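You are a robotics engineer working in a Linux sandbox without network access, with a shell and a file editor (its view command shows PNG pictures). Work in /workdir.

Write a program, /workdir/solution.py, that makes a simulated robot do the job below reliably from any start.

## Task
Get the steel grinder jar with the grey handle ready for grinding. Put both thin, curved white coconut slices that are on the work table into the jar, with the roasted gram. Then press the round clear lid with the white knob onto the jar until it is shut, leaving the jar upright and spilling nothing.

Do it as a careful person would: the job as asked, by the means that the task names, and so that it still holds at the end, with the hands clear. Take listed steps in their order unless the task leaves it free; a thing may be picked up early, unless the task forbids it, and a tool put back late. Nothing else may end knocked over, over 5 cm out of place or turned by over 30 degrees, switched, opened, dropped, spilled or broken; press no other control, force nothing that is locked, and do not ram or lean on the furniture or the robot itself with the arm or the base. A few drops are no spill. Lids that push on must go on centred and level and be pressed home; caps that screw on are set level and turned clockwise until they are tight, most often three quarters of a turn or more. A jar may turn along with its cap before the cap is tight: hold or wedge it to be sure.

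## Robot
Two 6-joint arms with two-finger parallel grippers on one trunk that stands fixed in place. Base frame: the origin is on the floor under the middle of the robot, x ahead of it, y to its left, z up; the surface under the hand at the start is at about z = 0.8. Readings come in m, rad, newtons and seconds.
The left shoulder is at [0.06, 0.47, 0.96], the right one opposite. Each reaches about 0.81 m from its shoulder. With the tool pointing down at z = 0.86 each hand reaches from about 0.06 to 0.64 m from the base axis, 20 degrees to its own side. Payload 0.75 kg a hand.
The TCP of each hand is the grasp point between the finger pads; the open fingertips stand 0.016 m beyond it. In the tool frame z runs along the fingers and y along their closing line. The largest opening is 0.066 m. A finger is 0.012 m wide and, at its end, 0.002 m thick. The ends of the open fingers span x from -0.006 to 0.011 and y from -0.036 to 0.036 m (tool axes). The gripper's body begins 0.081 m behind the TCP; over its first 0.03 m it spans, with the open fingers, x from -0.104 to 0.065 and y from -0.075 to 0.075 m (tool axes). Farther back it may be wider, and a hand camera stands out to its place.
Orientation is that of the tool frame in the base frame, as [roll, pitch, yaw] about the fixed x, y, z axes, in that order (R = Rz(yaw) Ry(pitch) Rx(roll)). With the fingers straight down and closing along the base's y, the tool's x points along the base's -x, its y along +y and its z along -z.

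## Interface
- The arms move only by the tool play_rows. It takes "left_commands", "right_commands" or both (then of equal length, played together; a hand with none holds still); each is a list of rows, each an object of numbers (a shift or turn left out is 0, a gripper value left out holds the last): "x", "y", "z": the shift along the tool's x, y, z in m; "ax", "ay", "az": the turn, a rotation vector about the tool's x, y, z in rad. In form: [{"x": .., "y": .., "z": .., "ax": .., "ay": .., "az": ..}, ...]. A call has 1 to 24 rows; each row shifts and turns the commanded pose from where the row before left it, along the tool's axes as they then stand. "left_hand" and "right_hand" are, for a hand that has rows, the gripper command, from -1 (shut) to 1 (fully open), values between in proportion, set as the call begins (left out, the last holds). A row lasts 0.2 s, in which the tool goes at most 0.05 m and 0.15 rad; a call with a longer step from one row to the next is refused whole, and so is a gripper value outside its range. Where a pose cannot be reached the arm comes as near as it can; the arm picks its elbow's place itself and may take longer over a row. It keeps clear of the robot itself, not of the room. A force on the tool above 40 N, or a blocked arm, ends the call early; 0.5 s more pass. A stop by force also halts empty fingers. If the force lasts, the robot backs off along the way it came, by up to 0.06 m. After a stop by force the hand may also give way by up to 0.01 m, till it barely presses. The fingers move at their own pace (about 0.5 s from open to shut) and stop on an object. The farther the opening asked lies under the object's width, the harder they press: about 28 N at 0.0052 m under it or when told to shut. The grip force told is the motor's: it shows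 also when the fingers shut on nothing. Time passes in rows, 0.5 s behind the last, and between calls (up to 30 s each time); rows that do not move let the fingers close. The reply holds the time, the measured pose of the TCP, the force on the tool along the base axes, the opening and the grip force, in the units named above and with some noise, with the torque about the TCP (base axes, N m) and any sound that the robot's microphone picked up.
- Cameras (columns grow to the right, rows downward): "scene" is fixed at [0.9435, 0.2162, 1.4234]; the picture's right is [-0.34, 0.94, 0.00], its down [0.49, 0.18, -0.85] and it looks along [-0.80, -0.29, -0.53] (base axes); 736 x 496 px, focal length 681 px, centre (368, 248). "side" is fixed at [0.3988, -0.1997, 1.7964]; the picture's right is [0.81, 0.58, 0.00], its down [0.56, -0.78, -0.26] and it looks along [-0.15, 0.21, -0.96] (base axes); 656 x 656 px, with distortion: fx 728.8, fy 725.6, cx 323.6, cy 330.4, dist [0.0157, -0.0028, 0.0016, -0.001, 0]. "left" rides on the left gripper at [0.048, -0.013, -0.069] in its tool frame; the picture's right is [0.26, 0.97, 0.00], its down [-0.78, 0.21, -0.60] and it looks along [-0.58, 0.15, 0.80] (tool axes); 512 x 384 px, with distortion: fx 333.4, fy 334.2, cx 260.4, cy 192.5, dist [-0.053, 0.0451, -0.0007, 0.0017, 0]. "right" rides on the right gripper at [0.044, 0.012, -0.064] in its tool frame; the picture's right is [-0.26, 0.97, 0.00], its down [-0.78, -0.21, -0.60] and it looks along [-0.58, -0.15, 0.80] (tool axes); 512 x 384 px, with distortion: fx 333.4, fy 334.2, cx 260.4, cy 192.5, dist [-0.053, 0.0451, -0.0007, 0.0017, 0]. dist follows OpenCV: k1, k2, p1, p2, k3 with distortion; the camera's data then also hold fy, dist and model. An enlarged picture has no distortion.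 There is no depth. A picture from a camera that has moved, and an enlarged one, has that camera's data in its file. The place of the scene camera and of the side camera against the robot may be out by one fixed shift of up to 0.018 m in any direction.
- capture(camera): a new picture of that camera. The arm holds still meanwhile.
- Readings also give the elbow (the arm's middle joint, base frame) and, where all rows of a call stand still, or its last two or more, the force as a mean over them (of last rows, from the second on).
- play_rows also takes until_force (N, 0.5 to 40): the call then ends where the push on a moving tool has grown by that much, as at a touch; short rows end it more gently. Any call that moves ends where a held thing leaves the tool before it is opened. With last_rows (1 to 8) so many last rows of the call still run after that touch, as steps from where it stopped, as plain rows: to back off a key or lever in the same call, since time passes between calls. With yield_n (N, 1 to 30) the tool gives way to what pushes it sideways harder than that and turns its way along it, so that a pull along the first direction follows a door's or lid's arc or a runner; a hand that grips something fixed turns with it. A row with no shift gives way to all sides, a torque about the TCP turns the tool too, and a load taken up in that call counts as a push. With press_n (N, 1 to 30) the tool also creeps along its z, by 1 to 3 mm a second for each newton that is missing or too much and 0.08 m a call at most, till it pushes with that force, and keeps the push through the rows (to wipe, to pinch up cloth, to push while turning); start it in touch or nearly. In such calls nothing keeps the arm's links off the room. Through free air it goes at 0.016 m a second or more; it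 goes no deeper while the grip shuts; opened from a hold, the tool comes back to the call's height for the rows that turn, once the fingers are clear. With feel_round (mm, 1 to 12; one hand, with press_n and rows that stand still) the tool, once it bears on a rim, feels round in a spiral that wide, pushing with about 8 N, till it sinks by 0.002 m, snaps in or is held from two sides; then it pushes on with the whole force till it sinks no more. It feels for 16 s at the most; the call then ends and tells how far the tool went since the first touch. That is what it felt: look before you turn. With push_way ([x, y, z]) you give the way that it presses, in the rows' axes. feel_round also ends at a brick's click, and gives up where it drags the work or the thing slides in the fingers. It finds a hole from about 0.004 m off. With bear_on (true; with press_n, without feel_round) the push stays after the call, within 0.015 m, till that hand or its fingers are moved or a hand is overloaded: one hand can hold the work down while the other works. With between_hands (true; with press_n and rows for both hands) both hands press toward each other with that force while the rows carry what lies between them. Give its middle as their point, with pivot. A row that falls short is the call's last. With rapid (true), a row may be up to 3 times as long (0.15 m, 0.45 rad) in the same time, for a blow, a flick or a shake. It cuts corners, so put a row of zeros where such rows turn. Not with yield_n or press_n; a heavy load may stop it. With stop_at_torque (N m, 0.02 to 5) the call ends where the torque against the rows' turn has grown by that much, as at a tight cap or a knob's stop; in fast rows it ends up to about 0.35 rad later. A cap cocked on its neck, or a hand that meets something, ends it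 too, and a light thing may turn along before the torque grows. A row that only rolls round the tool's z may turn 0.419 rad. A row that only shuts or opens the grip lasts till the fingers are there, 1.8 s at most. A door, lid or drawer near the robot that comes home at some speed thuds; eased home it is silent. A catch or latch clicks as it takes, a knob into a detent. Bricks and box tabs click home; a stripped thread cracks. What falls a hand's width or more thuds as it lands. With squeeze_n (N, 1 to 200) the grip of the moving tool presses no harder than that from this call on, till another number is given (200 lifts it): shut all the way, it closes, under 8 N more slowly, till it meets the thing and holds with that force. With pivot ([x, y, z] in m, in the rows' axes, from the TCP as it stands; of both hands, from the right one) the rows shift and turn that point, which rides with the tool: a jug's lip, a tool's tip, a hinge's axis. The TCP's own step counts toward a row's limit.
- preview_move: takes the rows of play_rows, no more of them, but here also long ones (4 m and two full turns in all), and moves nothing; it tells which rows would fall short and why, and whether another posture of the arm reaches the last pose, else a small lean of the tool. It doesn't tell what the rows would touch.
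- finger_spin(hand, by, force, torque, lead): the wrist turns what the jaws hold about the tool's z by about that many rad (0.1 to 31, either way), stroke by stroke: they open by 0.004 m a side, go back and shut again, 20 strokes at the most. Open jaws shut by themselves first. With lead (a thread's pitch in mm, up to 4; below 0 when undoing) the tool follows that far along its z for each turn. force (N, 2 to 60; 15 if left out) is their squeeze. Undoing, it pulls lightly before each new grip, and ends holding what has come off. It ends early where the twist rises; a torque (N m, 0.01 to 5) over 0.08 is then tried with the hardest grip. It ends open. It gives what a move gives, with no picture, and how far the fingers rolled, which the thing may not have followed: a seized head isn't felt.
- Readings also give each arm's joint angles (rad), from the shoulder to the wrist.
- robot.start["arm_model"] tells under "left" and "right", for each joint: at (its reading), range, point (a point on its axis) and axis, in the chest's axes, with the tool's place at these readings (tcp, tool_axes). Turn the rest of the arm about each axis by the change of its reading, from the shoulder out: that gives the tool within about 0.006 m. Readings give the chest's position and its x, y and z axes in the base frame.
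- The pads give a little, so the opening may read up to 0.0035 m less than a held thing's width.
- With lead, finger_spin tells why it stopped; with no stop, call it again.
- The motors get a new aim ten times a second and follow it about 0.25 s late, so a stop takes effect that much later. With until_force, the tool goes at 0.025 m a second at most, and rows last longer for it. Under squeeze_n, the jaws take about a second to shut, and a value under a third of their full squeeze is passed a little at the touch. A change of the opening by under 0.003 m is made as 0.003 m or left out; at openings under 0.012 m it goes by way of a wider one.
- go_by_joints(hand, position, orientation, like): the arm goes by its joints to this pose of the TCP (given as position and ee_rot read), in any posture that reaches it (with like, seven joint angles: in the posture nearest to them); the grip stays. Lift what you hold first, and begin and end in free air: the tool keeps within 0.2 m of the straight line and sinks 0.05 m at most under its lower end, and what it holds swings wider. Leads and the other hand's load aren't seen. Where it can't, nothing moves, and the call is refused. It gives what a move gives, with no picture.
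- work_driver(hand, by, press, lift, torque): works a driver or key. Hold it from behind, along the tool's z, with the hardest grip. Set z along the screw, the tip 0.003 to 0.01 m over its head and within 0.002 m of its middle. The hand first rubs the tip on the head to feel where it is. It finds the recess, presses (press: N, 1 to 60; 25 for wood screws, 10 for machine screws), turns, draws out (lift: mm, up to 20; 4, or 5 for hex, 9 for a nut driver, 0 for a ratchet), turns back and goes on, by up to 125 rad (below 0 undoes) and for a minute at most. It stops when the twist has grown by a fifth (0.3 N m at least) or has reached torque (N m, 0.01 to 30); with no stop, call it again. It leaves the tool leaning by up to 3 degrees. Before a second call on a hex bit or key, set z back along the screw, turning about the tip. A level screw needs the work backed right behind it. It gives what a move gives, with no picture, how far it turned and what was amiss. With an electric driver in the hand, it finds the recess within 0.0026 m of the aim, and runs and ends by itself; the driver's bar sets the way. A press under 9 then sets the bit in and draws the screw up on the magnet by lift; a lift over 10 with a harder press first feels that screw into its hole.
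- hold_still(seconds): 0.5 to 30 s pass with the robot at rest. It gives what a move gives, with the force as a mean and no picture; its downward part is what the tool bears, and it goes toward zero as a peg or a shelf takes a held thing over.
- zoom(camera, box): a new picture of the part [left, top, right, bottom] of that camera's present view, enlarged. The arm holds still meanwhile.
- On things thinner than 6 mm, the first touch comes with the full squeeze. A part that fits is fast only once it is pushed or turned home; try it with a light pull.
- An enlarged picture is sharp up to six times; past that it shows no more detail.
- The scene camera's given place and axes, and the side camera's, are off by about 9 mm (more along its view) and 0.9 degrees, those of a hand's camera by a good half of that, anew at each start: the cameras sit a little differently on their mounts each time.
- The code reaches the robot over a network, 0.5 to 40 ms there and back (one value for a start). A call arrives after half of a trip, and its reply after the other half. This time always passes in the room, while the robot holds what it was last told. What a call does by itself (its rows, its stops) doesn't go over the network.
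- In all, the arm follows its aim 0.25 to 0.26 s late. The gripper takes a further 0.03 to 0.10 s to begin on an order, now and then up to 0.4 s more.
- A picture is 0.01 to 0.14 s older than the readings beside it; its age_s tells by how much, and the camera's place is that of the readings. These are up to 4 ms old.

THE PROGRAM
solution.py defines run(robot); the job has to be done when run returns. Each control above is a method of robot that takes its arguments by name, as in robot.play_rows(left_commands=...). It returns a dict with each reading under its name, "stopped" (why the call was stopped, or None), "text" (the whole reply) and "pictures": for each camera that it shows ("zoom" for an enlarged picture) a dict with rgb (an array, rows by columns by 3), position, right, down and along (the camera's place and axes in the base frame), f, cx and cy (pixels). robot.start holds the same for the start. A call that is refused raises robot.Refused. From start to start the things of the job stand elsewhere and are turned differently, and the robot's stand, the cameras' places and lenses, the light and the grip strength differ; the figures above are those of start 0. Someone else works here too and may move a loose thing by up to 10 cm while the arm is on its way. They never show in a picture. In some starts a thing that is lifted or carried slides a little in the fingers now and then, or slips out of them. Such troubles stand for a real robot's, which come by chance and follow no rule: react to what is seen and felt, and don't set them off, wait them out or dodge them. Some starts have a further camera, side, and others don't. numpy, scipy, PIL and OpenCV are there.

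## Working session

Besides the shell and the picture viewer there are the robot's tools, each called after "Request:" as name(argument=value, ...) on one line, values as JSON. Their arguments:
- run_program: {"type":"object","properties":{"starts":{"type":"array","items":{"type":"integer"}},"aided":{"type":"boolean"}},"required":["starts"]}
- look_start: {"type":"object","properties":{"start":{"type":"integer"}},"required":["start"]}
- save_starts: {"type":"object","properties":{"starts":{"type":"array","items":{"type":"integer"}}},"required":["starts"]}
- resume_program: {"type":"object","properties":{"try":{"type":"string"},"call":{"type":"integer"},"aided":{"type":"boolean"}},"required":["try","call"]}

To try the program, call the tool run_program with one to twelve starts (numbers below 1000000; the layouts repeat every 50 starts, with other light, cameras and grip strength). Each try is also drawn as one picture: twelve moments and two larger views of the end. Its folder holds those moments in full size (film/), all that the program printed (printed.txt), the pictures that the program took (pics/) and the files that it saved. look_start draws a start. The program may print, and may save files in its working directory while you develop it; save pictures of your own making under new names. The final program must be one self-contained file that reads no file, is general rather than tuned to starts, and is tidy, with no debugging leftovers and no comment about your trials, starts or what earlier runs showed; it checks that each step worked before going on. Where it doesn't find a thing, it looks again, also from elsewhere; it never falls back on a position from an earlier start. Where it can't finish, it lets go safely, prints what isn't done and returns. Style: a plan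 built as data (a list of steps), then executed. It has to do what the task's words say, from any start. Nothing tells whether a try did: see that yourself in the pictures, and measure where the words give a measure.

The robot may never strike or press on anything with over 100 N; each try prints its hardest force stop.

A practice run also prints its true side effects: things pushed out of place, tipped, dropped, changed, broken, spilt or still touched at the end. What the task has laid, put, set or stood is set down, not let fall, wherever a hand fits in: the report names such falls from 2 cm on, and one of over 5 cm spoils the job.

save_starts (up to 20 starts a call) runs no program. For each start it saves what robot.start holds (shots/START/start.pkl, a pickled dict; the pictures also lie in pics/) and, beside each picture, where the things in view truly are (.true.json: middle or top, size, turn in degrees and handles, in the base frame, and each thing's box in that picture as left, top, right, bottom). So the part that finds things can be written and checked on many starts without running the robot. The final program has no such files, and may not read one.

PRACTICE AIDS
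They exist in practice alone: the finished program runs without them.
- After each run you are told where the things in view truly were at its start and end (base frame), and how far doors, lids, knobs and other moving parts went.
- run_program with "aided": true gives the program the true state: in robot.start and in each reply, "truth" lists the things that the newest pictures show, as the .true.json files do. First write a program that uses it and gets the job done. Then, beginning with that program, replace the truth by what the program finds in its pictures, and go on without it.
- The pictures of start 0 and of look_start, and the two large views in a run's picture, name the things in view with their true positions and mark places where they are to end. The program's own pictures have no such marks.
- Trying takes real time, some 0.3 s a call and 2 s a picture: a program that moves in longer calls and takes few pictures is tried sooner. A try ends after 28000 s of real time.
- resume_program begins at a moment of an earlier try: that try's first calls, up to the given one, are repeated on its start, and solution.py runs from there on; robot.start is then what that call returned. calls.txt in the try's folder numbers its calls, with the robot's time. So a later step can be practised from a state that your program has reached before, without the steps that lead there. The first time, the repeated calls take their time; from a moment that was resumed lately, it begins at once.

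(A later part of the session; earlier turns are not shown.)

```bash
cd /workdir && cat dev/src/7_job.py
```

```text
# ----------------------------------------------------------------------------------- the job

# Poses of the left hand for looking over the table (x, y, z, heading and pitch in degrees);
# the right hand mirrors them.
SURVEY = ((0.20, 0.27, 1.10, -15, -12), (0.22, 0.08, 1.08, -15, -12), (0.38, 0.36, 1.08, -105, -10),
          (0.36, 0.20, 1.00, -95, 0), (0.50, 0.22, 1.02, 175, -10), (0.34, 0.04, 1.00, 70, -5))
SURVEY_SHIFTS = ((0.0, 0.0), (0.0, -0.03), (0.0, 0.05))     # for looking again from elsewhere
SPARE_SPOTS = box(np.arange(0.26, 0.47, 0.02), np.arange(-0.28, 0.29, 0.02), [TABLE])
AROUND_RIM = cylinder((0.08, 0.09), (0.07, 0.15))
SLICES = 2
SLICE_SQUEEZE = 7       # a slice breaks under a firm grip
HANDOVER_COST = 15.0
ON_ITS_FACES = 0.0045   # the opening under which a slice has rolled in the fingers and may hang lower
EMPTY = 0.0007          # the opening under which the fingers hold nothing


class Job:
    """What is known of the things, and the actions that the plan is made of."""

    def __init__(self, robot):
        self.robot = robot
        self.arms = [Arm(robot, name) for name in ("left", "right")]
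        self.table = None
        self.misses = 0                 # surveys in a row that did not find everything
        self.jar = self.lid = None      # poses of their feet
        self.lid_in_hand = None
        self.slices = []                # those on the table
        self.released = 0               # the slices let go over the gram
        self.loaded = 0                 # the slices known to lie in the jar
        self.taken = NO_POINTS          # the spots in the jar that these cover
        self.parked = False

    def other(self, arm):
        return self.arms[arm is self.arms[0]]

    @property
    def snapped(self):
        return any(arm.snapped for arm in self.arms)

    @property
    def shut(self):
        """Whether the lid was heard to go home, and was last seen to sit on the jar."""
        if self.lid is None or not self.snapped:
            return False
        return np.linalg.norm(self.lid[:3, 3] - self.jar[:3, 3] - UP * SEAT) < 0.007 and tilt_of(self.lid) < 0.05

    # Looking.

    def look(self, arm, points=None):
        """A picture from a hand. A whole one is placed by the table's grain, and refines the hand's pose."""
        view = arm.capture(points)
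        view.mask_fingers()
        modelled = view.hand
        if points is None and self.table.settle(view):
            arm.touch_up = view.hand @ np.linalg.inv(modelled)
        else:
            view.hand, view.pose = arm.touch_up @ view.hand, arm.touch_up @ view.pose
        return view

    def watch(self, worker):
        """An enlarged picture of the jar's top from the hand that isn't working."""
        return self.look(self.other(worker), place(self.jar, AROUND_RIM))

    def sweep(self, arm, take):
        """Pictures of the table from all round, each made by take()."""
        self.other(arm).park()
        arm.rise()
        arm.grip(OPEN)
        ahead, aside = SURVEY_SHIFTS[self.misses % len(SURVEY_SHIFTS)]
        views = []
        for x, y, z, heading, pitch in SURVEY:
            position = x + ahead, arm.side * (y + aside), z
            arm.move(hand_pose(position, arm.side * np.radians(heading), np.radians(pitch)))
            views.append(take())
        arm.park()
        return views

    def calibrate(self):
        """Calibrates both arms on their first sweeps, and gives the pictures of these."""
        shots = []
        for arm in self.arms:
            views = self.sweep(arm, arm.capture)
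            find_mount(arm, views)
            for view in views:
                arm.locate(view)
                view.mask_fingers()
                shots.append((arm, view))
        self.table = TableMap(shots)
        return [view for _, view in shots]

    def survey(self):
        """Finds the jar, the lid and the slices anew."""
        if self.table is None:
            views = self.calibrate()
        else:
            views = [view for arm in self.arms for view in self.sweep(arm, lambda: self.look(arm))]
        self.misses += 1
        self.slices = []
        area = Grid(WORK_AREA, 0.002)
        jar, self.lid = find_jar(views, area), find_standing(views, LID_RING, area)
        if self.lid is None and self.jar is not None:
            self.lid = find_standing(views, LID_RING, Grid.around(self.jar[:2, 3], 0.06, 0.002), TABLE + SEAT, 5)
            jar = self.jar if jar is None and self.lid is not None else jar
        if jar is None or self.lid is None:
            raise Trouble(f"the {'jar' if jar is None else 'lid'} is not in sight")
        self.jar = jar
        if self.loaded < SLICES:
            hidden = place(jar, JAR_BODY), place(jar, JAR_HANDLE), place(self.lid, LID_BODY)
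            self.slices = find_slices(views, Grid(WORK_AREA, 0.001), hidden)[:SLICES]
            counts = [self.released, SLICES - len(self.slices)]
            counts.append(self.count_slices() if any(counts) else 0)
            self.loaded = self.released = int(np.median(counts))
        if len(self.slices) + self.loaded >= SLICES:
            self.misses = 0

    def look_down(self, target):
        """Brings the hand that gets there best to look straight down on a target; gives that arm."""
        options = [option for slant, pitch in ((0, -25), (6, -20), (12, -10))
                   for option in viewpoints(target, 0.23, np.radians(slant), np.radians(pitch))]
        choices = [(cheapest(arm, options, self.jar), arm) for arm in self.arms]
        choices = [(option.cost + 3 * apart(arm.pose[:3, 3], target), option, arm) for option, arm in choices if option]
        if not choices:
            raise Trouble("no hand can look down on the jar")
        _, option, arm = min(choices, key=lambda choice: choice[0])
        self.post_watcher(arm, option.pose[:3, 3])
        arm.grip(OPEN)
        arm.travel(option.pose)
        return arm

    def count_slices(self):
        """How many slices are to be seen in the jar."""
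        for _ in range(3):
            arm = self.look_down(np.r_[self.jar[:2, 3], GRAM])
            if self.check_jar(arm):
                view = self.look(arm, place(self.jar, cylinder((0.06, GRAM - TABLE))))
                count, self.taken = slices_in_jar(view, self.jar)
                return count
        raise Trouble("the jar does not stay put")

    def post_watcher(self, worker, *places):
        """Brings the other hand to where it sees the jar and keeps off the worker at these places."""
        watcher, rim = self.other(worker), self.jar[:3, 3] + UP * 0.1
        options = []
        for distance, slant, pitch in ((0.4, 49, 20), (0.47, 49, 20), (0.5, 58, 28), (0.6, 62, 30)):
            for option in viewpoints(rim, distance, np.radians(slant), np.radians(pitch)):
                spot = option.pose[:3, 3]
                if all(apart(spot, each) > 0.22 and watcher.side * (spot - each)[1] > 0.15 for each in (rim, *places)):
                    cost = option.cost + 3 * apart(spot, watcher.pose[:3, 3]) - 8 * watcher.side * (spot - rim)[1]
                    options.append(replace(option, cost=cost))
        choice = cheapest(watcher, options, self.jar)
        if choice is None:
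            watcher.park()
        elif np.abs(gap(watcher.pose, choice.pose)).max() > 0.05:
            watcher.travel(choice.pose)
            watcher.grip(OPEN)
            self.look(watcher)

    def check_jar(self, worker):
        """Measures the jar anew with both hands' cameras; tells whether it has stayed where it was."""
        before, own = self.jar, self.look(worker)
        jar = fit_band([own, self.watch(worker)], JAR_RIM, before)
        if jar is None or apart(jar[:3, 3], before[:3, 3]) > 0.004:
            views = [own, self.look(self.other(worker))]
            centre = search_band(views, JAR_RIM, Grid.around(before[:2, 3], 0.12, 0.002))[0]
            views[1] = self.look(self.other(worker), AROUND_RIM + np.r_[centre, TABLE])
            jar = find_jar(views, Grid.around(centre, 0.01, 0.002))
        if jar is None:
            raise Trouble("the jar is no longer in sight")
        self.jar = jar
        return apart(jar[:3, 3], before[:3, 3]) < 0.004

    # Picking up and putting down.

    def choose_pick(self, grasps, goals, lid):
        """The arm and the grasp by which a thing is best brought to one of goals(grasp), or else handed over."""
        plans = []
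        for pitch, arm in product(PITCHES, self.arms):
            least = min((cost for cost, _, _ in plans), default=np.inf)
            grasp = cheapest(arm, (each for each in grasps if each.pitch == pitch and each.cost < least), self.jar, lid)
            if grasp and grasp.cost < least:
                goal = cheapest(arm, goals(grasp), self.jar)
                plans.append((grasp.cost + (goal.cost if goal else HANDOVER_COST), arm, grasp))
        return min(plans, key=lambda plan: plan[0], default=(None, None, None))[1:]

    def approach(self, arm, grasp):
        """Brings the open hand to a little over a grasp, and gives its picture from there."""
        self.post_watcher(arm, grasp.pose[:3, 3])
        arm.rise()
        arm.grip(grasp.opening)
        arm.travel(grasp.pose)
        way = arm.way_up(grasp.pose)
        arm.move(way[5], 0.03)
        open_jar_near = self.lid[2, 3] < TABLE + SEAT / 2 and apart(grasp.pose[:3, 3], self.jar[:3, 3]) < 0.3
        if open_jar_near and not self.check_jar(arm):
            raise Trouble("the jar has been moved")
        arm.move(way[3], 0.02)
        arm.move(arm.raised(grasp.pose, 0.028), 0.02)
        return self.look(arm)

    def shut_on(self, arm, grasp, squeeze, widths):
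        """Shuts the fingers on a thing of a width between `widths`; anew where a light squeeze comes out wrong."""
        for _ in range(5):
            arm.grip(0.0, squeeze)
            width, force = arm.opening, arm.squeeze
            if widths[0] < width < widths[1] and (squeeze == FULL_SQUEEZE or 0.75 < force / squeeze < 1.7):
                return
            arm.grip(grasp.opening)
            if width < widths[0]:
                break
        raise Trouble(f"the fingers closed to {width * 1000:.0f} mm, with {force:.0f} N")

    def lift(self, arm, pitch, foot, points):
        """Lifts what is in the fingers: a thing that stands on `foot`, with this outline."""
        to_tool = np.linalg.inv(arm.pose)
        arm.load = Load(pitch, place(to_tool, foot), place(to_tool, points))
        arm.move(arm.raised(arm.pose, 0.014), 0.012, within=0.004)
        self.check_load(arm)
        arm.rise()
        self.check_load(arm)

    @staticmethod
    def check_load(arm):
        if arm.opening < EMPTY:
            raise Trouble("it has slipped from the fingers")

    @staticmethod
    def let_go(arm):
        arm.grip(np.clip(arm.opening + 0.012, 0.018, OPEN))
        arm.load = None
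        arm.rise()

    def bring(self, arm, goals, height, outline=NO_POINTS):
        """Carries the load to `height` over the best of goals() at the jar, wherever that now is.

        Gives that goal, or None if the arm reaches none.
        """
        for _ in range(3):
            goal = cheapest(arm, goals(), self.jar, load=outline)
            if goal is None:
                return None
            self.post_watcher(arm)
            arm.travel(goal.pose)
            arm.move(arm.raised(goal.pose, height), 0.02)
            self.check_load(arm)
            before = self.jar
            if self.check_jar(arm):
                return shifted(goal.pose, self.jar[:3, 3] - before[:3, 3])
        raise Trouble("the jar does not stay put")

    def spare_spots(self, shoulder, start):
        """Free spots of the table, each with a cost that grows away from `start` and out of easy reach."""
        for spot in SPARE_SPOTS:
            room = clearance(LID_BODY + spot, self.jar, self.lid)
            if room > 0.015 and all(apart(spot, arc.middle) > 0.09 for arc in self.slices):
                yield 100 * max(apart(spot, shoulder), 0.5) + 100 * max(0.05 - room, 0) + 10 * apart(spot, start), spot

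    def set_down(self, arm):
        """Puts the load on a free spot of the table, within reach of the arm nearest to the jar."""
        shoulder = min((each.shoulder for each in self.arms), key=lambda point: apart(point, self.jar[:3, 3]))
        options = [Option(cost, hand_pose(spot, heading, arm.load.pitch, point=arm.load.foot))
                   for cost, spot in self.spare_spots(shoulder, arm.pose[:3, 3]) for heading in HEADINGS]
        spot = cheapest(arm, options, self.jar, self.lid, arm.load.points)
        if spot is None:
            raise Trouble("there is no free spot to put it down")
        self.other(arm).park()
        arm.travel(spot.pose)
        arm.move(arm.raised(spot.pose, 0.025), 0.02)
        self.look(arm)
        arm.lower(shifted(spot.pose, -UP * 0.002))
        arm.ease()
        self.let_go(arm)

    def free_hands(self):
        """Puts down whatever is held, and takes the hands up."""
        for arm in self.arms:
            if arm.load is not None:
                arm.play([arm.command] * 5)
                if arm.opening < EMPTY or self.shut:
                    self.let_go(arm)
            arm.rise()
            if arm.load is not None:
                self.set_down(arm)

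    # The slices.

    def pinch(self, arm, grasp, arc):
        """Brings the fingertips down on both sides of a slice, and shuts them gently."""
        if not shows_slice(self.approach(arm, grasp), arc):
            raise Trouble("the slice is no longer where it was")
        left = arm.lower(shifted(grasp.pose, -UP * 0.002))
        arm.ease()
        if left > 0.0055:
            raise Trouble("a finger has landed on something")
        self.shut_on(arm, grasp, SLICE_SQUEEZE, (0.002, 0.0115) if grasp.opening == SLICE_OPENING else (0.03, 0.062))

    def drag_slice(self, arc):
        """Drags a slice that no upright hand can get at to a spot where one can."""
        def way_to(spot):
            return np.linspace(0, spot - arc.middle, round(apart(spot, arc.middle) / 0.015) + 2)[1:]

        def free(spot):
            points = np.vstack([place(grasp.pose, hand_surface(grasp.opening)), arc.line])
            swept = (points + way_to(spot)[:, None]).reshape(-1, 3)
            return (clearance(swept, self.jar, self.lid) > ROOM
                    and all(cKDTree(swept).query(other.line)[0].min() > 0.012 for other in self.slices)
                    and arm.joints_for(shifted(grasp.pose, spot - arc.middle)) is not None)

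        arm, grasp = self.choose_pick(list(drag_grasps(arc)), lambda grasp: (), self.lid)
        spots = [] if arm is None else sorted(self.spare_spots(arm.shoulder, arc.middle), key=lambda each: each[0])
        spot = next((spot for _, spot in spots if free(spot)), None)
        if spot is None:
            raise Trouble("no hand can get at the slice")
        self.pinch(arm, grasp, arc)
        start = arm.pose
        try:
            for shift in way_to(spot):
                arm.move(shifted(start, shift), 0.008)
        finally:
            self.let_go(arm)

    def load_slice(self):
        """Brings one slice from the table onto the gram, or else to where it is easier to get at."""
        def drops(grasp):
            return slice_drops(self.jar, place(np.linalg.inv(grasp.pose), arc.line), self.taken)

        if not self.slices:
            raise Trouble("no slice is in sight on the table")
        arc = self.slices.pop(0)
        arm, grasp = self.choose_pick(list(slice_grasps(arc)), drops, self.lid)
        if arm is None:
            return self.drag_slice(arc)
        self.pinch(arm, grasp, arc)
        self.lift(arm, 0.0, place(arm.pose, FINGERTIP) - UP * 0.005, arc.line + UP * 0.003)

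        drop = self.bring(arm, lambda: drops(grasp), 0.07, arm.load.points)
        if drop is None:
            return self.set_down(arm)
        arm.move(arm.raised(drop, 0.05), 0.012, within=0.003)
        arm.move(arm.raised(drop, 0.02), 0.012)
        if arm.opening < ON_ITS_FACES:
            drop = shifted(drop, UP * 0.005)
        if arm.lower(drop, 0.005) > 0.006:
            raise Trouble("the hand does not get down to the gram")
        if not self.check_jar(arm):
            raise Trouble("the jar has been moved")
        self.check_load(arm)
        self.let_go(arm)
        self.released += 1
        self.loaded = min(self.count_slices(), self.released)

    # The lid.

    def seats(self, grasp):
        """The hand's poses with the lid, held by this grasp, on the jar."""
        return knob_grasps(frame(position=self.jar[:3, 3] + UP * SEAT), [grasp.pitch])

    def take_lid(self):
        """Lifts the lid by its knob; gives the arm and the grasp."""
        arm, grasp = self.choose_pick(list(knob_grasps(self.lid, PITCHES)), self.seats, None)
        if arm is None:
            raise Trouble("no hand can get at the lid")
        lid = fit_band([self.approach(arm, grasp)], LID_RING, self.lid, 3)
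        if lid is None:
            raise Trouble("the lid is no longer where it was")
        pose = shifted(grasp.pose, lid[:3, 3] - self.lid[:3, 3])
        if arm.lower(pose) > 0.003:
            raise Trouble("a finger has landed on something")
        arm.move(pose, 0.012, within=0.0015)
        self.shut_on(arm, grasp, FULL_SQUEEZE, (0.022, 0.035))
        self.lid_in_hand, self.lid = np.linalg.inv(arm.pose) @ lid, None
        self.lift(arm, grasp.pitch, lid[:3, 3], place(lid, LID_BODY))
        return arm, grasp

    def held_lid(self, arm):
        """The lid's pose: its tilt as the other hand sees it, its place as this one does."""
        self.check_load(arm)
        own, other = self.look(arm), self.watch(arm)
        lid = fit_band([own, other], LID_RING, own.hand @ self.lid_in_hand, 5, (0.012, 0.005, 0.002))
        if lid is None:
            raise Trouble("the lid does not show in the fingers")
        for view, free in ((other, 5), (own, 3)):
            refined = fit_band([view], LID_RING, lid, free, (0.003, 0.002))
            lid = lid if refined is None else refined
        self.lid_in_hand = np.linalg.inv(own.hand) @ lid
        return lid

    def seated_hand(self, arm):
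        """The hand's pose, turned as little as may be, that puts the lid level on the jar."""
        lid = self.held_lid(arm)
        change = np.r_[self.jar[:3, 3] + UP * SEAT - lid[:3, 3], np.cross(lid[:3, 2], UP)]
        return nudge(change, lid[:3, 3]) @ arm.pose

    def seat_lid(self, arm):
        """Lowers the lid until its skirt is inside the jar's rim; tells whether it got there.

        A lid that has caught on the rim leans; it is eased up and moved toward its low side.
        """
        for height in (0.02, 0.011):
            arm.move(shifted(self.seated_hand(arm), UP * height), 0.012, within=0.0015)
        seat = self.seated_hand(arm)
        for _ in range(4):
            arm.lower(seat, 0.002)
            lid = self.held_lid(arm)
            if tilt_of(lid) < 0.028 and lid[2, 3] < TABLE + SEAT + 0.003:
                return True
            arm.ease()
            seat[:2, 3] = arm.pose[:2, 3] + 0.002 * lid[:2, 2] / np.linalg.norm(lid[:2, 2])
            arm.move(shifted(arm.pose, UP * 0.003), 0.012)
            arm.move(shifted(seat, UP * 0.006), 0.012, within=0.001)
        return False

    def press(self, arm):
        """Presses straight down, harder and harder, until the lid snaps home or the arm nears its limit."""
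        start = arm.pose
        for _ in range(14):
            if self.snapped or arm.force[2] > 28 or np.linalg.norm(arm.force) > 35:
                break
            arm.move(shifted(start, UP * (arm.pose[2, 3] - start[2, 3] - 0.004)), 0.012)
        arm.ease()

    def close_jar(self):
        """Takes the lid by its knob, sets it on the jar and presses it home."""
        arm, grasp = self.take_lid()
        for each in self.arms:
            each.snapped = False
        for _ in range(3):
            if self.bring(arm, lambda: self.seats(grasp), 0.04) is None:
                return self.set_down(arm)
            try:
                if self.seat_lid(arm):
                    self.press(arm)
            except Trouble as trouble:
                self.check_load(arm)
                print(f"while setting the lid on: {trouble}")
            if self.snapped:
                break
        else:
            raise Trouble("the lid does not go home")
        self.lid = frame(position=self.jar[:3, 3] + UP * SEAT)
        self.let_go(arm)
        arm = self.look_down(self.lid[:3, 3] - UP * 0.04)
        self.lid = fit_band([self.look(arm), self.watch(arm)], LID_RING, self.lid, 5, (0.01, 0.005, 0.002))

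    def clear_hands(self):
        for arm in self.arms:
            arm.park()
        self.parked = True


@dataclass(frozen=True)
class Step:
    name: str
    act: object
    done: object
    tries: int


PLAN = [
    Step("find the jar, its lid and the slices", Job.survey, lambda job: job.lid is not None and job.slices, 4),
    Step("put the first slice into the jar", Job.load_slice, lambda job: job.loaded >= 1, 8),
    Step("put the second slice into the jar", Job.load_slice, lambda job: job.loaded >= 2, 8),
    Step("press the lid shut", Job.close_jar, lambda job: job.shut, 6),
    Step("take the hands clear", Job.clear_hands, lambda job: job.parked, 2),
]


def carry_out(job, step):
    """Tries a step until its check holds; before each further try, looks at everything anew."""
    for attempt in range(step.tries):
        try:
            if attempt:
                job.free_hands()
                job.survey()
            if not step.done(job):
                step.act(job)
            if step.done(job):
                return True
        except (Trouble, job.robot.Refused) as trouble:
            print(f"{step.name}: {trouble}")
    return False


def run(robot):
    job = Job(robot)
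    for index, step in enumerate(PLAN):
        if not carry_out(job, step):
            for tidy_up in (job.free_hands, job.clear_hands):
                try:
                    tidy_up()
                except (Trouble, robot.Refused) as trouble:
                    print(f"while stopping: {trouble}")
            print("Not done: " + "; ".join(later.name for later in PLAN[index:]) + ".")
            return
    print("Done: both slices are in the jar and its lid is shut.")
```

```bash
cd /workdir && cat dev/src/1_head.py dev/src/2_view.py dev/src/3_arm.py
```

```text
"""Puts two coconut slices into a grinder jar and presses the jar's lid shut.

The arms' readings are some millimetres and degrees off, so the program first calibrates both
arms against the grain of the table, as their hand cameras see it. Everything after that is
measured and planned in the table's frame. Poses are 4 x 4 matrices; units are m, rad and N.
"""
from dataclasses import dataclass, replace
from functools import lru_cache
from itertools import product

import cv2
import numpy as np
from scipy import ndimage
from scipy.optimize import least_squares
from scipy.spatial import cKDTree
from scipy.spatial.transform import Rotation

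TABLE = 0.8
WORK_AREA = (0.14, -0.48, 0.68, 0.48)       # least x, least y, greatest x, greatest y
UP = np.array([0.0, 0.0, 1.0])

# The hand, in its tool frame.
OPEN = 0.066
FINGERTIP = np.array([0.003, 0.0, 0.016])
FINGER_SECTIONS = (         # z, least x, greatest x, thickness
    (0.016, -0.002, 0.008, 0.002),
    (-0.015, -0.014, 0.013, 0.014),
    (-0.045, -0.026, 0.018, 0.032),
    (-0.065, -0.027, 0.020, 0.034))
HAND_PARTS = (              # least x, greatest x, greatest y, the z at which the part begins
    (-0.024, 0.024, 0.077, -0.076),
    (-0.033, 0.033, 0.077, -0.092),
    (0.020, 0.068, 0.032, -0.060),
    (-0.113, -0.030, 0.034, -0.092))
CAMERA = np.array([0.046, 0.0, -0.067])
WRIST = np.array([0.0, 0.0, -0.2])
WRIST_REACH = 0.585
FULL_SQUEEZE = 200
CRUISE = 1.19       # the wrist's height at which the hand and its load pass over everything
DEAD_BAND = np.array([0.003, 0.032, 0.008, 0.003, 0.009, 0.003])    # of each joint's friction


class Trouble(Exception):
    """A step did not work; the text says why."""


# ---------------------------------------------------------------------------------- geometry

def frame(rotation=np.eye(3), position=(0.0, 0.0, 0.0)):
    pose = np.eye(4)
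    pose[:3, :3], pose[:3, 3] = rotation, position
    return pose


def turn(vector):
    return cv2.Rodrigues(np.array(vector, float))[0]


def turn_of(rotation):
    return Rotation.from_matrix(rotation).as_rotvec()


def place(pose, points):
    return np.asarray(points) @ pose[:3, :3].T + pose[:3, 3]


def nudge(change, about):
    """The motion that turns by change[3:] about a point and shifts by change[:3]."""
    rotation = turn(change[3:])
    return frame(rotation, about - rotation @ about + change[:3])


def gap(pose, other):
    """The shift and the turn that lead from one pose to another."""
    return np.r_[other[:3, 3] - pose[:3, 3], turn_of(other[:3, :3] @ pose[:3, :3].T)]


def shifted(pose, shift):
    return frame(position=shift) @ pose


def direction(angle):
    return np.stack([np.cos(angle), np.sin(angle), np.zeros_like(angle)], -1)


def tilt_of(pose):
    return float(np.arccos(min(pose[2, 2], 1.0)))


def apart(point, other):
    """The distance between two points as seen from above."""
    return float(np.hypot(point[0] - other[0], point[1] - other[1]))


def hand_pose(position, heading, pitch=0.0, roll=0.0, point=(0.0, 0.0, 0.0)):
    """The tool pose with its `point` at `position`, the fingers down and the camera facing `heading`.

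    A positive pitch swings the fingers toward the heading, about their closing line; a roll
    swings them sideways.
    """
    rotation = turn(UP * heading) @ turn([roll, 0.0, 0.0]) @ turn([0.0, np.pi - pitch, 0.0])
    return frame(rotation, np.asarray(position) - rotation @ point)


def finger_corners(side, opening):
    return np.array([(x, side * (opening / 2 + y), z) for z, back, front, thickness in FINGER_SECTIONS
                     for x in (back, front) for y in (0.0, thickness)])


# ---------------------------------------------------------------------------------- pictures

@dataclass
class Grid:
    """A level raster over the table; its columns run along x and its rows along y."""
    box: tuple
    step: float

    @classmethod
    def around(cls, centre, half, step):
        return cls((centre[0] - half, centre[1] - half, centre[0] + half, centre[1] + half), step)

    @property
    def size(self):
        return tuple(round((self.box[i + 2] - self.box[i]) / self.step) + 1 for i in (0, 1))

    def xy(self, cells):
        return np.asarray(cells, float) * self.step + self.box[:2]

    def points(self):
        return self.xy(np.stack(np.meshgrid(*map(np.arange, self.size)), -1))


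class View:
    """A hand camera's picture without distortion, and the camera's pose."""

    def __init__(self, picture, opening):
        self.lens = np.array([[picture["f"], 0, picture["cx"]],
                              [0, picture.get("fy", picture["f"]), picture["cy"]], [0, 0, 1.0]])
        height, width = picture["rgb"].shape[:2]
        bend = np.array(picture.get("dist", np.zeros(5)), float)
        maps = cv2.initUndistortRectifyMap(self.lens, bend, None, self.lens, (width, height), cv2.CV_32F)
        self.rgb = cv2.remap(picture["rgb"], *maps, cv2.INTER_CUBIC, borderMode=cv2.BORDER_REPLICATE)
        self.rgb = self.rgb.astype(np.float32)
        self.clear = np.zeros((height, width), np.uint8)
        self.clear[2:-2, 2:-2] = 1
        axes = np.array([picture["right"], picture["down"], picture["along"]]).T
        self.pose = frame(turn(turn_of(axes)), picture["position"])
        self.opening = opening
        self.joints = None
        self.hand = None

    def pixels(self, points):
        local = (np.asarray(points) - self.pose[:3, 3]) @ self.pose[:3, :3]
        return local[..., :2] / np.maximum(local[..., 2:], 0.005) * self.lens.diagonal()[:2] + self.lens[:2, 2]

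    def rays(self, pixels):
        """The rays through these pixels, in the camera's axes."""
        return np.c_[(pixels - self.lens[:2, 2]) / self.lens.diagonal()[:2], np.ones(len(pixels))]

    def without(self, points, margin=0.012):
        """The mask of clear pixels, less the outline of a convex body and a margin (rad) round it."""
        hull = cv2.convexHull(self.pixels(points).round().astype(np.int32))
        mask = cv2.fillConvexPoly(self.clear.copy(), hull, 0)
        return cv2.polylines(mask, [hull], True, 0, 2 * round(margin * self.lens[0, 0]) + 1)

    def mask_fingers(self):
        for side in (-1, 1):
            self.clear = self.without(place(self.hand, finger_corners(side, self.opening)))

    def from_above(self, grid, height, clear=None, slant=1.1):
        """The picture as it falls on a level plane, and where that is seen at under `slant` from above."""
        corner = np.r_[grid.box[:2], height] - self.pose[:3, 3]
        warp = self.lens @ self.pose[:3, :3].T @ np.c_[np.eye(3)[:, :2] * grid.step, corner]
        blur = 0.4 * grid.step * self.lens[0, 0] / (self.pose[2, 3] - height)
        rgb = cv2.GaussianBlur(self.rgb, (0, 0), blur) if blur > 0.6 else self.rgb
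        rgb = cv2.warpPerspective(rgb, warp, grid.size, flags=cv2.INTER_LINEAR | cv2.WARP_INVERSE_MAP)
        seen = cv2.warpPerspective(self.clear if clear is None else clear, warp, grid.size,
                                   flags=cv2.INTER_NEAREST | cv2.WARP_INVERSE_MAP)
        offset = np.linalg.norm(grid.points() - self.pose[:2, 3], axis=-1)
        return rgb, (seen > 0) & (offset < np.tan(slant) * (self.pose[2, 3] - height))


def masked_blur(image, seen, sigma):
    weight = seen.astype(np.float32)
    return (cv2.GaussianBlur(image * weight, (0, 0), sigma)
            / np.maximum(cv2.GaussianBlur(weight, (0, 0), sigma), 1e-3))


# -------------------------------------------------------------------------------------- arms

class Arm:
    """One arm: its model, the errors of its readings, and its moves in the table's frame."""

    # How far each error may be off: joint zeros, joint sag, the arm's foot, the camera's mount.
    ERROR_SPREAD = np.repeat([0.04, 0.03, 0.006, 0.008, 0.0005, 0.01], [6, 6, 3, 3, 3, 3])
    MOVING = [0, 1, 3, 4, 5, 6]

    def __init__(self, robot, name):
        self.robot, self.name = robot, name
        model = robot.start["arm_model"][name]
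        chest = frame(np.array(robot.start["chest axes"]).T, robot.start["chest position"])
        self.rest, self.limits, points, axes = (np.array(model[key])[self.MOVING]
                                                for key in ("at", "range", "point", "axis"))
        self.points, self.axes = place(chest, points), axes @ chest[:3, :3].T
        self.axes /= np.linalg.norm(self.axes, axis=1, keepdims=True)
        self.tool = chest @ frame(turn(turn_of(np.array(model["tool_axes"]).T)), model["tcp"])
        self.shoulder = self.points[1]
        self.side = np.sign(self.shoulder[1])
        self.errors = np.zeros(len(self.ERROR_SPREAD))
        self.touch_up = np.eye(4)       # what the newest picture adds to the model
        self.slack = np.zeros(6)        # where each joint stands in its dead band, from -1 to 1
        self.lead = np.zeros(6)         # of the command over the joints, when the hand was last free
        self.joints = self.rest
        self.load = None                # the thing in the fingers
        self.snapped = False            # whether a snap was heard since this was last cleared
        self.note(robot.start)
        self.command = self.read_pose
        self.finder = View(robot.start["pictures"][name], OPEN)     # serves to aim enlarged pictures
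        self.told_mount = self.mount = np.linalg.inv(self.read_pose) @ self.finder.pose

    def chain(self, joints):
        """The tool's pose as it would be read at these joint angles, and its Jacobian."""
        moved, axes, points = np.eye(4), [], []
        for axis, point, angle in zip(self.axes, self.points, joints - self.rest):
            axes.append(moved[:3, :3] @ axis)
            points.append(place(moved, point))
            moved = moved @ nudge(np.r_[0.0, 0.0, 0.0, axis * angle], point)
        pose = moved @ self.tool
        return pose, np.c_[np.cross(axes, pose[:3, 3] - points), axes].T

    def modelled(self, joints, errors):
        """Where the tool truly is at these joint readings, given the arm's errors."""
        load = -self.chain(joints)[1][2]
        bent = self.chain(joints + errors[:6] + errors[6:12] * load)[0]
        return nudge(errors[12:18], self.shoulder) @ bent

    def camera_mount(self, errors):
        return nudge(errors[18:], FINGERTIP) @ self.mount

    def true_pose(self, joints):
        return self.touch_up @ self.modelled(joints, self.errors)

    def solve(self, pose, pose_at, joints):
        """The joint angles near `joints` at which pose_at gives this pose."""
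        for _ in range(40):
            miss = gap(pose_at(joints), pose)
            if np.abs(miss).max() < 1e-5:
                break
            step = np.linalg.lstsq(self.chain(joints)[1], miss, rcond=1e-3)[0]
            joints = joints + step * min(1.0, 0.5 / np.abs(step[:5]).max())
        return joints

    def read_joints(self, pose, near):
        return self.solve(pose, lambda joints: self.chain(joints)[0], near)

    def wrist(self, pose):
        """The wrist's place at this tool pose, from the shoulder."""
        return place(pose, WRIST) - self.shoulder

    def twist(self, pose):
        """Roughly the last joint's angle at this pose."""
        return np.angle((pose[1, 1] - 1j * pose[0, 1]) / (self.wrist(pose)[:2] @ [1, 1j]))

    def raised(self, pose, height):
        """The pose so much higher, and drawn toward the shoulder if it would be out of reach."""
        wrist = self.wrist(pose) + UP * height
        share = np.sqrt(max((WRIST_REACH - 0.002) ** 2 - wrist[2] ** 2, 0.0)) / np.linalg.norm(wrist[:2])
        return shifted(pose, np.r_[wrist[:2] * min(share - 1, 0.0), height])

    def way_up(self, pose):
        """Poses that lead from this one up to cruising height."""
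        return [self.raised(pose, height) for height in np.linspace(0, max(CRUISE - place(pose, WRIST)[2], 0), 7)]

    def joints_for(self, pose):
        """The joint readings that put the tool truly at this pose, or None if it is out of reach."""
        wrist = self.wrist(pose)
        if np.linalg.norm(wrist) > WRIST_REACH + 0.005 or np.linalg.norm(wrist[:2]) < 0.15:
            return None
        seed = np.array([np.arctan2(wrist[1], wrist[0]) * self.axes[0, 2], 0.2, 1.3, 0.0, 1.5, 0.0])
        joints = self.solve(pose, self.true_pose, seed)
        joints[5] = (joints[5] + np.pi) % (2 * np.pi) - np.pi
        within = (joints > self.limits[:, 0] + 0.1).all() and (joints < self.limits[:, 1] - 0.1).all()
        exact = np.abs(gap(self.true_pose(joints), pose)).max() < 1e-3
        return joints if within and exact and joints[4] > 0.3 else None

    @property
    def pose(self):
        return self.true_pose(self.joints)

    @property
    def aim(self):
        """The joint angles that are commanded."""
        return self.read_joints(self.command, self.joints)

    def note(self, reply):
        """Takes over the readings of a reply."""
        self.read_pose = frame(Rotation.from_euler("xyz", reply[self.name + "_ee_rot"]).as_matrix(),
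                               reply[self.name + "_position"])
        self.joints = self.read_joints(self.read_pose, np.array(reply[self.name + "_joint angles"])[self.MOVING])
        self.opening = reply[self.name + "_gripper_width"]
        self.squeeze = reply[self.name + "_finger_force"]
        self.force = np.array(reply[self.name + "_wrist_force"])
        self.listen(reply)

    def listen(self, reply):
        self.snapped |= any("heard" in line and "snap" in line for line in reply["text"].splitlines())

    def play(self, poses, **options):
        """Leads the commanded pose through these poses, a row for each."""
        for first in range(0, len(poses), 24):
            rows = []
            for pose in poses[first:first + 24]:
                step = gap(np.eye(4), np.linalg.inv(self.command) @ pose)
                rows.append(dict(zip(("x", "y", "z", "ax", "ay", "az"), step.tolist())))
                self.command = pose
            reply = self.robot.play_rows(**{self.name + "_commands": rows}, **options)
            self.note(reply)
            if reply["stopped"]:
                self.command, self.slack = self.read_pose, np.zeros(6)
                raise Trouble(f"the {self.name} arm was {reply['stopped']}")

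    def drive(self, joints, pace):
        """Goes toward these joint readings with the wrist on a straight line, `pace` m a row at most.

        A joint that has to turn back is first led through its dead band.
        """
        before = self.joints
        way = joints - before
        take_up = np.where(np.abs(way) > 0.0008, np.sign(way) - self.slack, 0.0) * DEAD_BAND / 2
        start, end = self.command, self.chain(self.aim + way + take_up)[0]
        roll = (way + take_up)[5] * np.sign(self.axes[5] @ self.tool[:3, 2])
        swing = turn_of(end[:3, :3] @ turn(-UP * roll) @ start[:3, :3].T)
        wrists = place(start, WRIST), place(end, WRIST)
        angle = np.linalg.norm(swing) + abs(roll)
        length = np.linalg.norm(wrists[1] - wrists[0]) + np.linalg.norm(swing) * abs(WRIST[2])
        count = int(1.6 * max(length / pace, angle / min(0.14, 5 * pace))) + 1
        poses = []
        for share in (1 - np.cos(np.pi * np.arange(1, count + 1) / count)) / 2:
            rotation = turn(swing * share) @ start[:3, :3] @ turn(UP * roll * share)
            poses.append(frame(rotation, wrists[0] + share * (wrists[1] - wrists[0]) - rotation @ WRIST))
        self.play(poses + [end])
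        moved = self.joints - before
        self.slack = np.where(np.abs(moved) > 0.003, np.sign(moved),
                              np.clip(self.slack + 2 * (way + take_up - moved) / DEAD_BAND, -1, 1))

    def move(self, pose, pace=0.045, within=None):
        """Goes to a true pose; with `within`, corrects until it is that near."""
        joints = self.joints_for(pose)
        if joints is None:
            raise Trouble(f"the {self.name} arm cannot reach {pose[:3, 3].round(3)}")
        for _ in range(6):
            self.drive(joints, pace)
            miss = gap(self.pose, pose)
            if within is None or max(np.linalg.norm(miss[:3]), 0.1 * np.linalg.norm(miss[3:])) < within:
                break

    def lower(self, pose, step=0.003):
        """Goes straight down toward a pose until it is there or blocked; tells how much is left."""
        stalls, free = 0, True
        while (left := self.pose[2, 3] - pose[2, 3]) > step / 4 and stalls < 3:
            if free:
                self.lead = self.aim - self.joints - self.slack * DEAD_BAND / 3
            way = min(left, max(step, left - 4 * step))
            self.move(shifted(pose, UP * (left - way)), 0.012)
            gone = left - (self.pose[2, 3] - pose[2, 3])
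            stalls = stalls + 1 if gone < 0.0004 else 0
            free = free and gone > 0.8 * way
        return left

    def ease(self):
        """Takes off nearly all of the push that has built up in lowering."""
        self.play([self.chain(joints)[0] for joints in np.linspace(self.aim, self.joints + self.lead, 4)[1:]])
        self.slack = np.zeros(6)

    def rise(self):
        """Goes up to cruising height."""
        if place(self.pose, WRIST)[2] < CRUISE - 0.01:
            way = self.way_up(self.pose)
            self.move(way[2], 0.015)
            self.move(way[-1], 0.025)

    def travel(self, pose):
        """Goes at cruising height to the top of the way down to a pose."""
        self.rise()
        self.move(self.way_up(pose)[-1], 0.045 if self.load is None else 0.03)

    def park(self):
        pose = hand_pose([0.26, self.side * 0.5, 1.08], 0.0)
        if np.abs(gap(self.pose, pose)).max() > 0.05:
            self.travel(pose)

    def grip(self, opening, squeeze=FULL_SQUEEZE):
        self.play([self.command] * 5, squeeze_n=squeeze, **{self.name + "_hand": 2 * opening / OPEN - 1})

    def capture(self, points=None):
        """A picture from the hand's camera, placed by the arm's model; enlarged round `points`, if given."""
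        if points is None:
            reply = self.robot.capture(camera=self.name)
        else:
            self.finder.pose = self.pose @ self.camera_mount(self.errors)
            pixels, size = self.finder.pixels(points), np.array(self.finder.clear.shape[::-1])
            corners = np.r_[np.clip(pixels.min(0), 0, size - 80), np.clip(pixels.max(0), 80, size)]
            reply = self.robot.zoom(camera=self.name, box=corners.round().astype(int).tolist())
        self.listen(reply)
        view = View(reply["pictures"][self.name if points is None else "zoom"], self.opening)
        view.joints = self.read_joints(view.pose @ np.linalg.inv(self.told_mount), self.joints)
        self.locate(view)
        return view

    def locate(self, view):
        view.hand = self.modelled(view.joints, self.errors)
        view.pose = view.hand @ self.camera_mount(self.errors)
```

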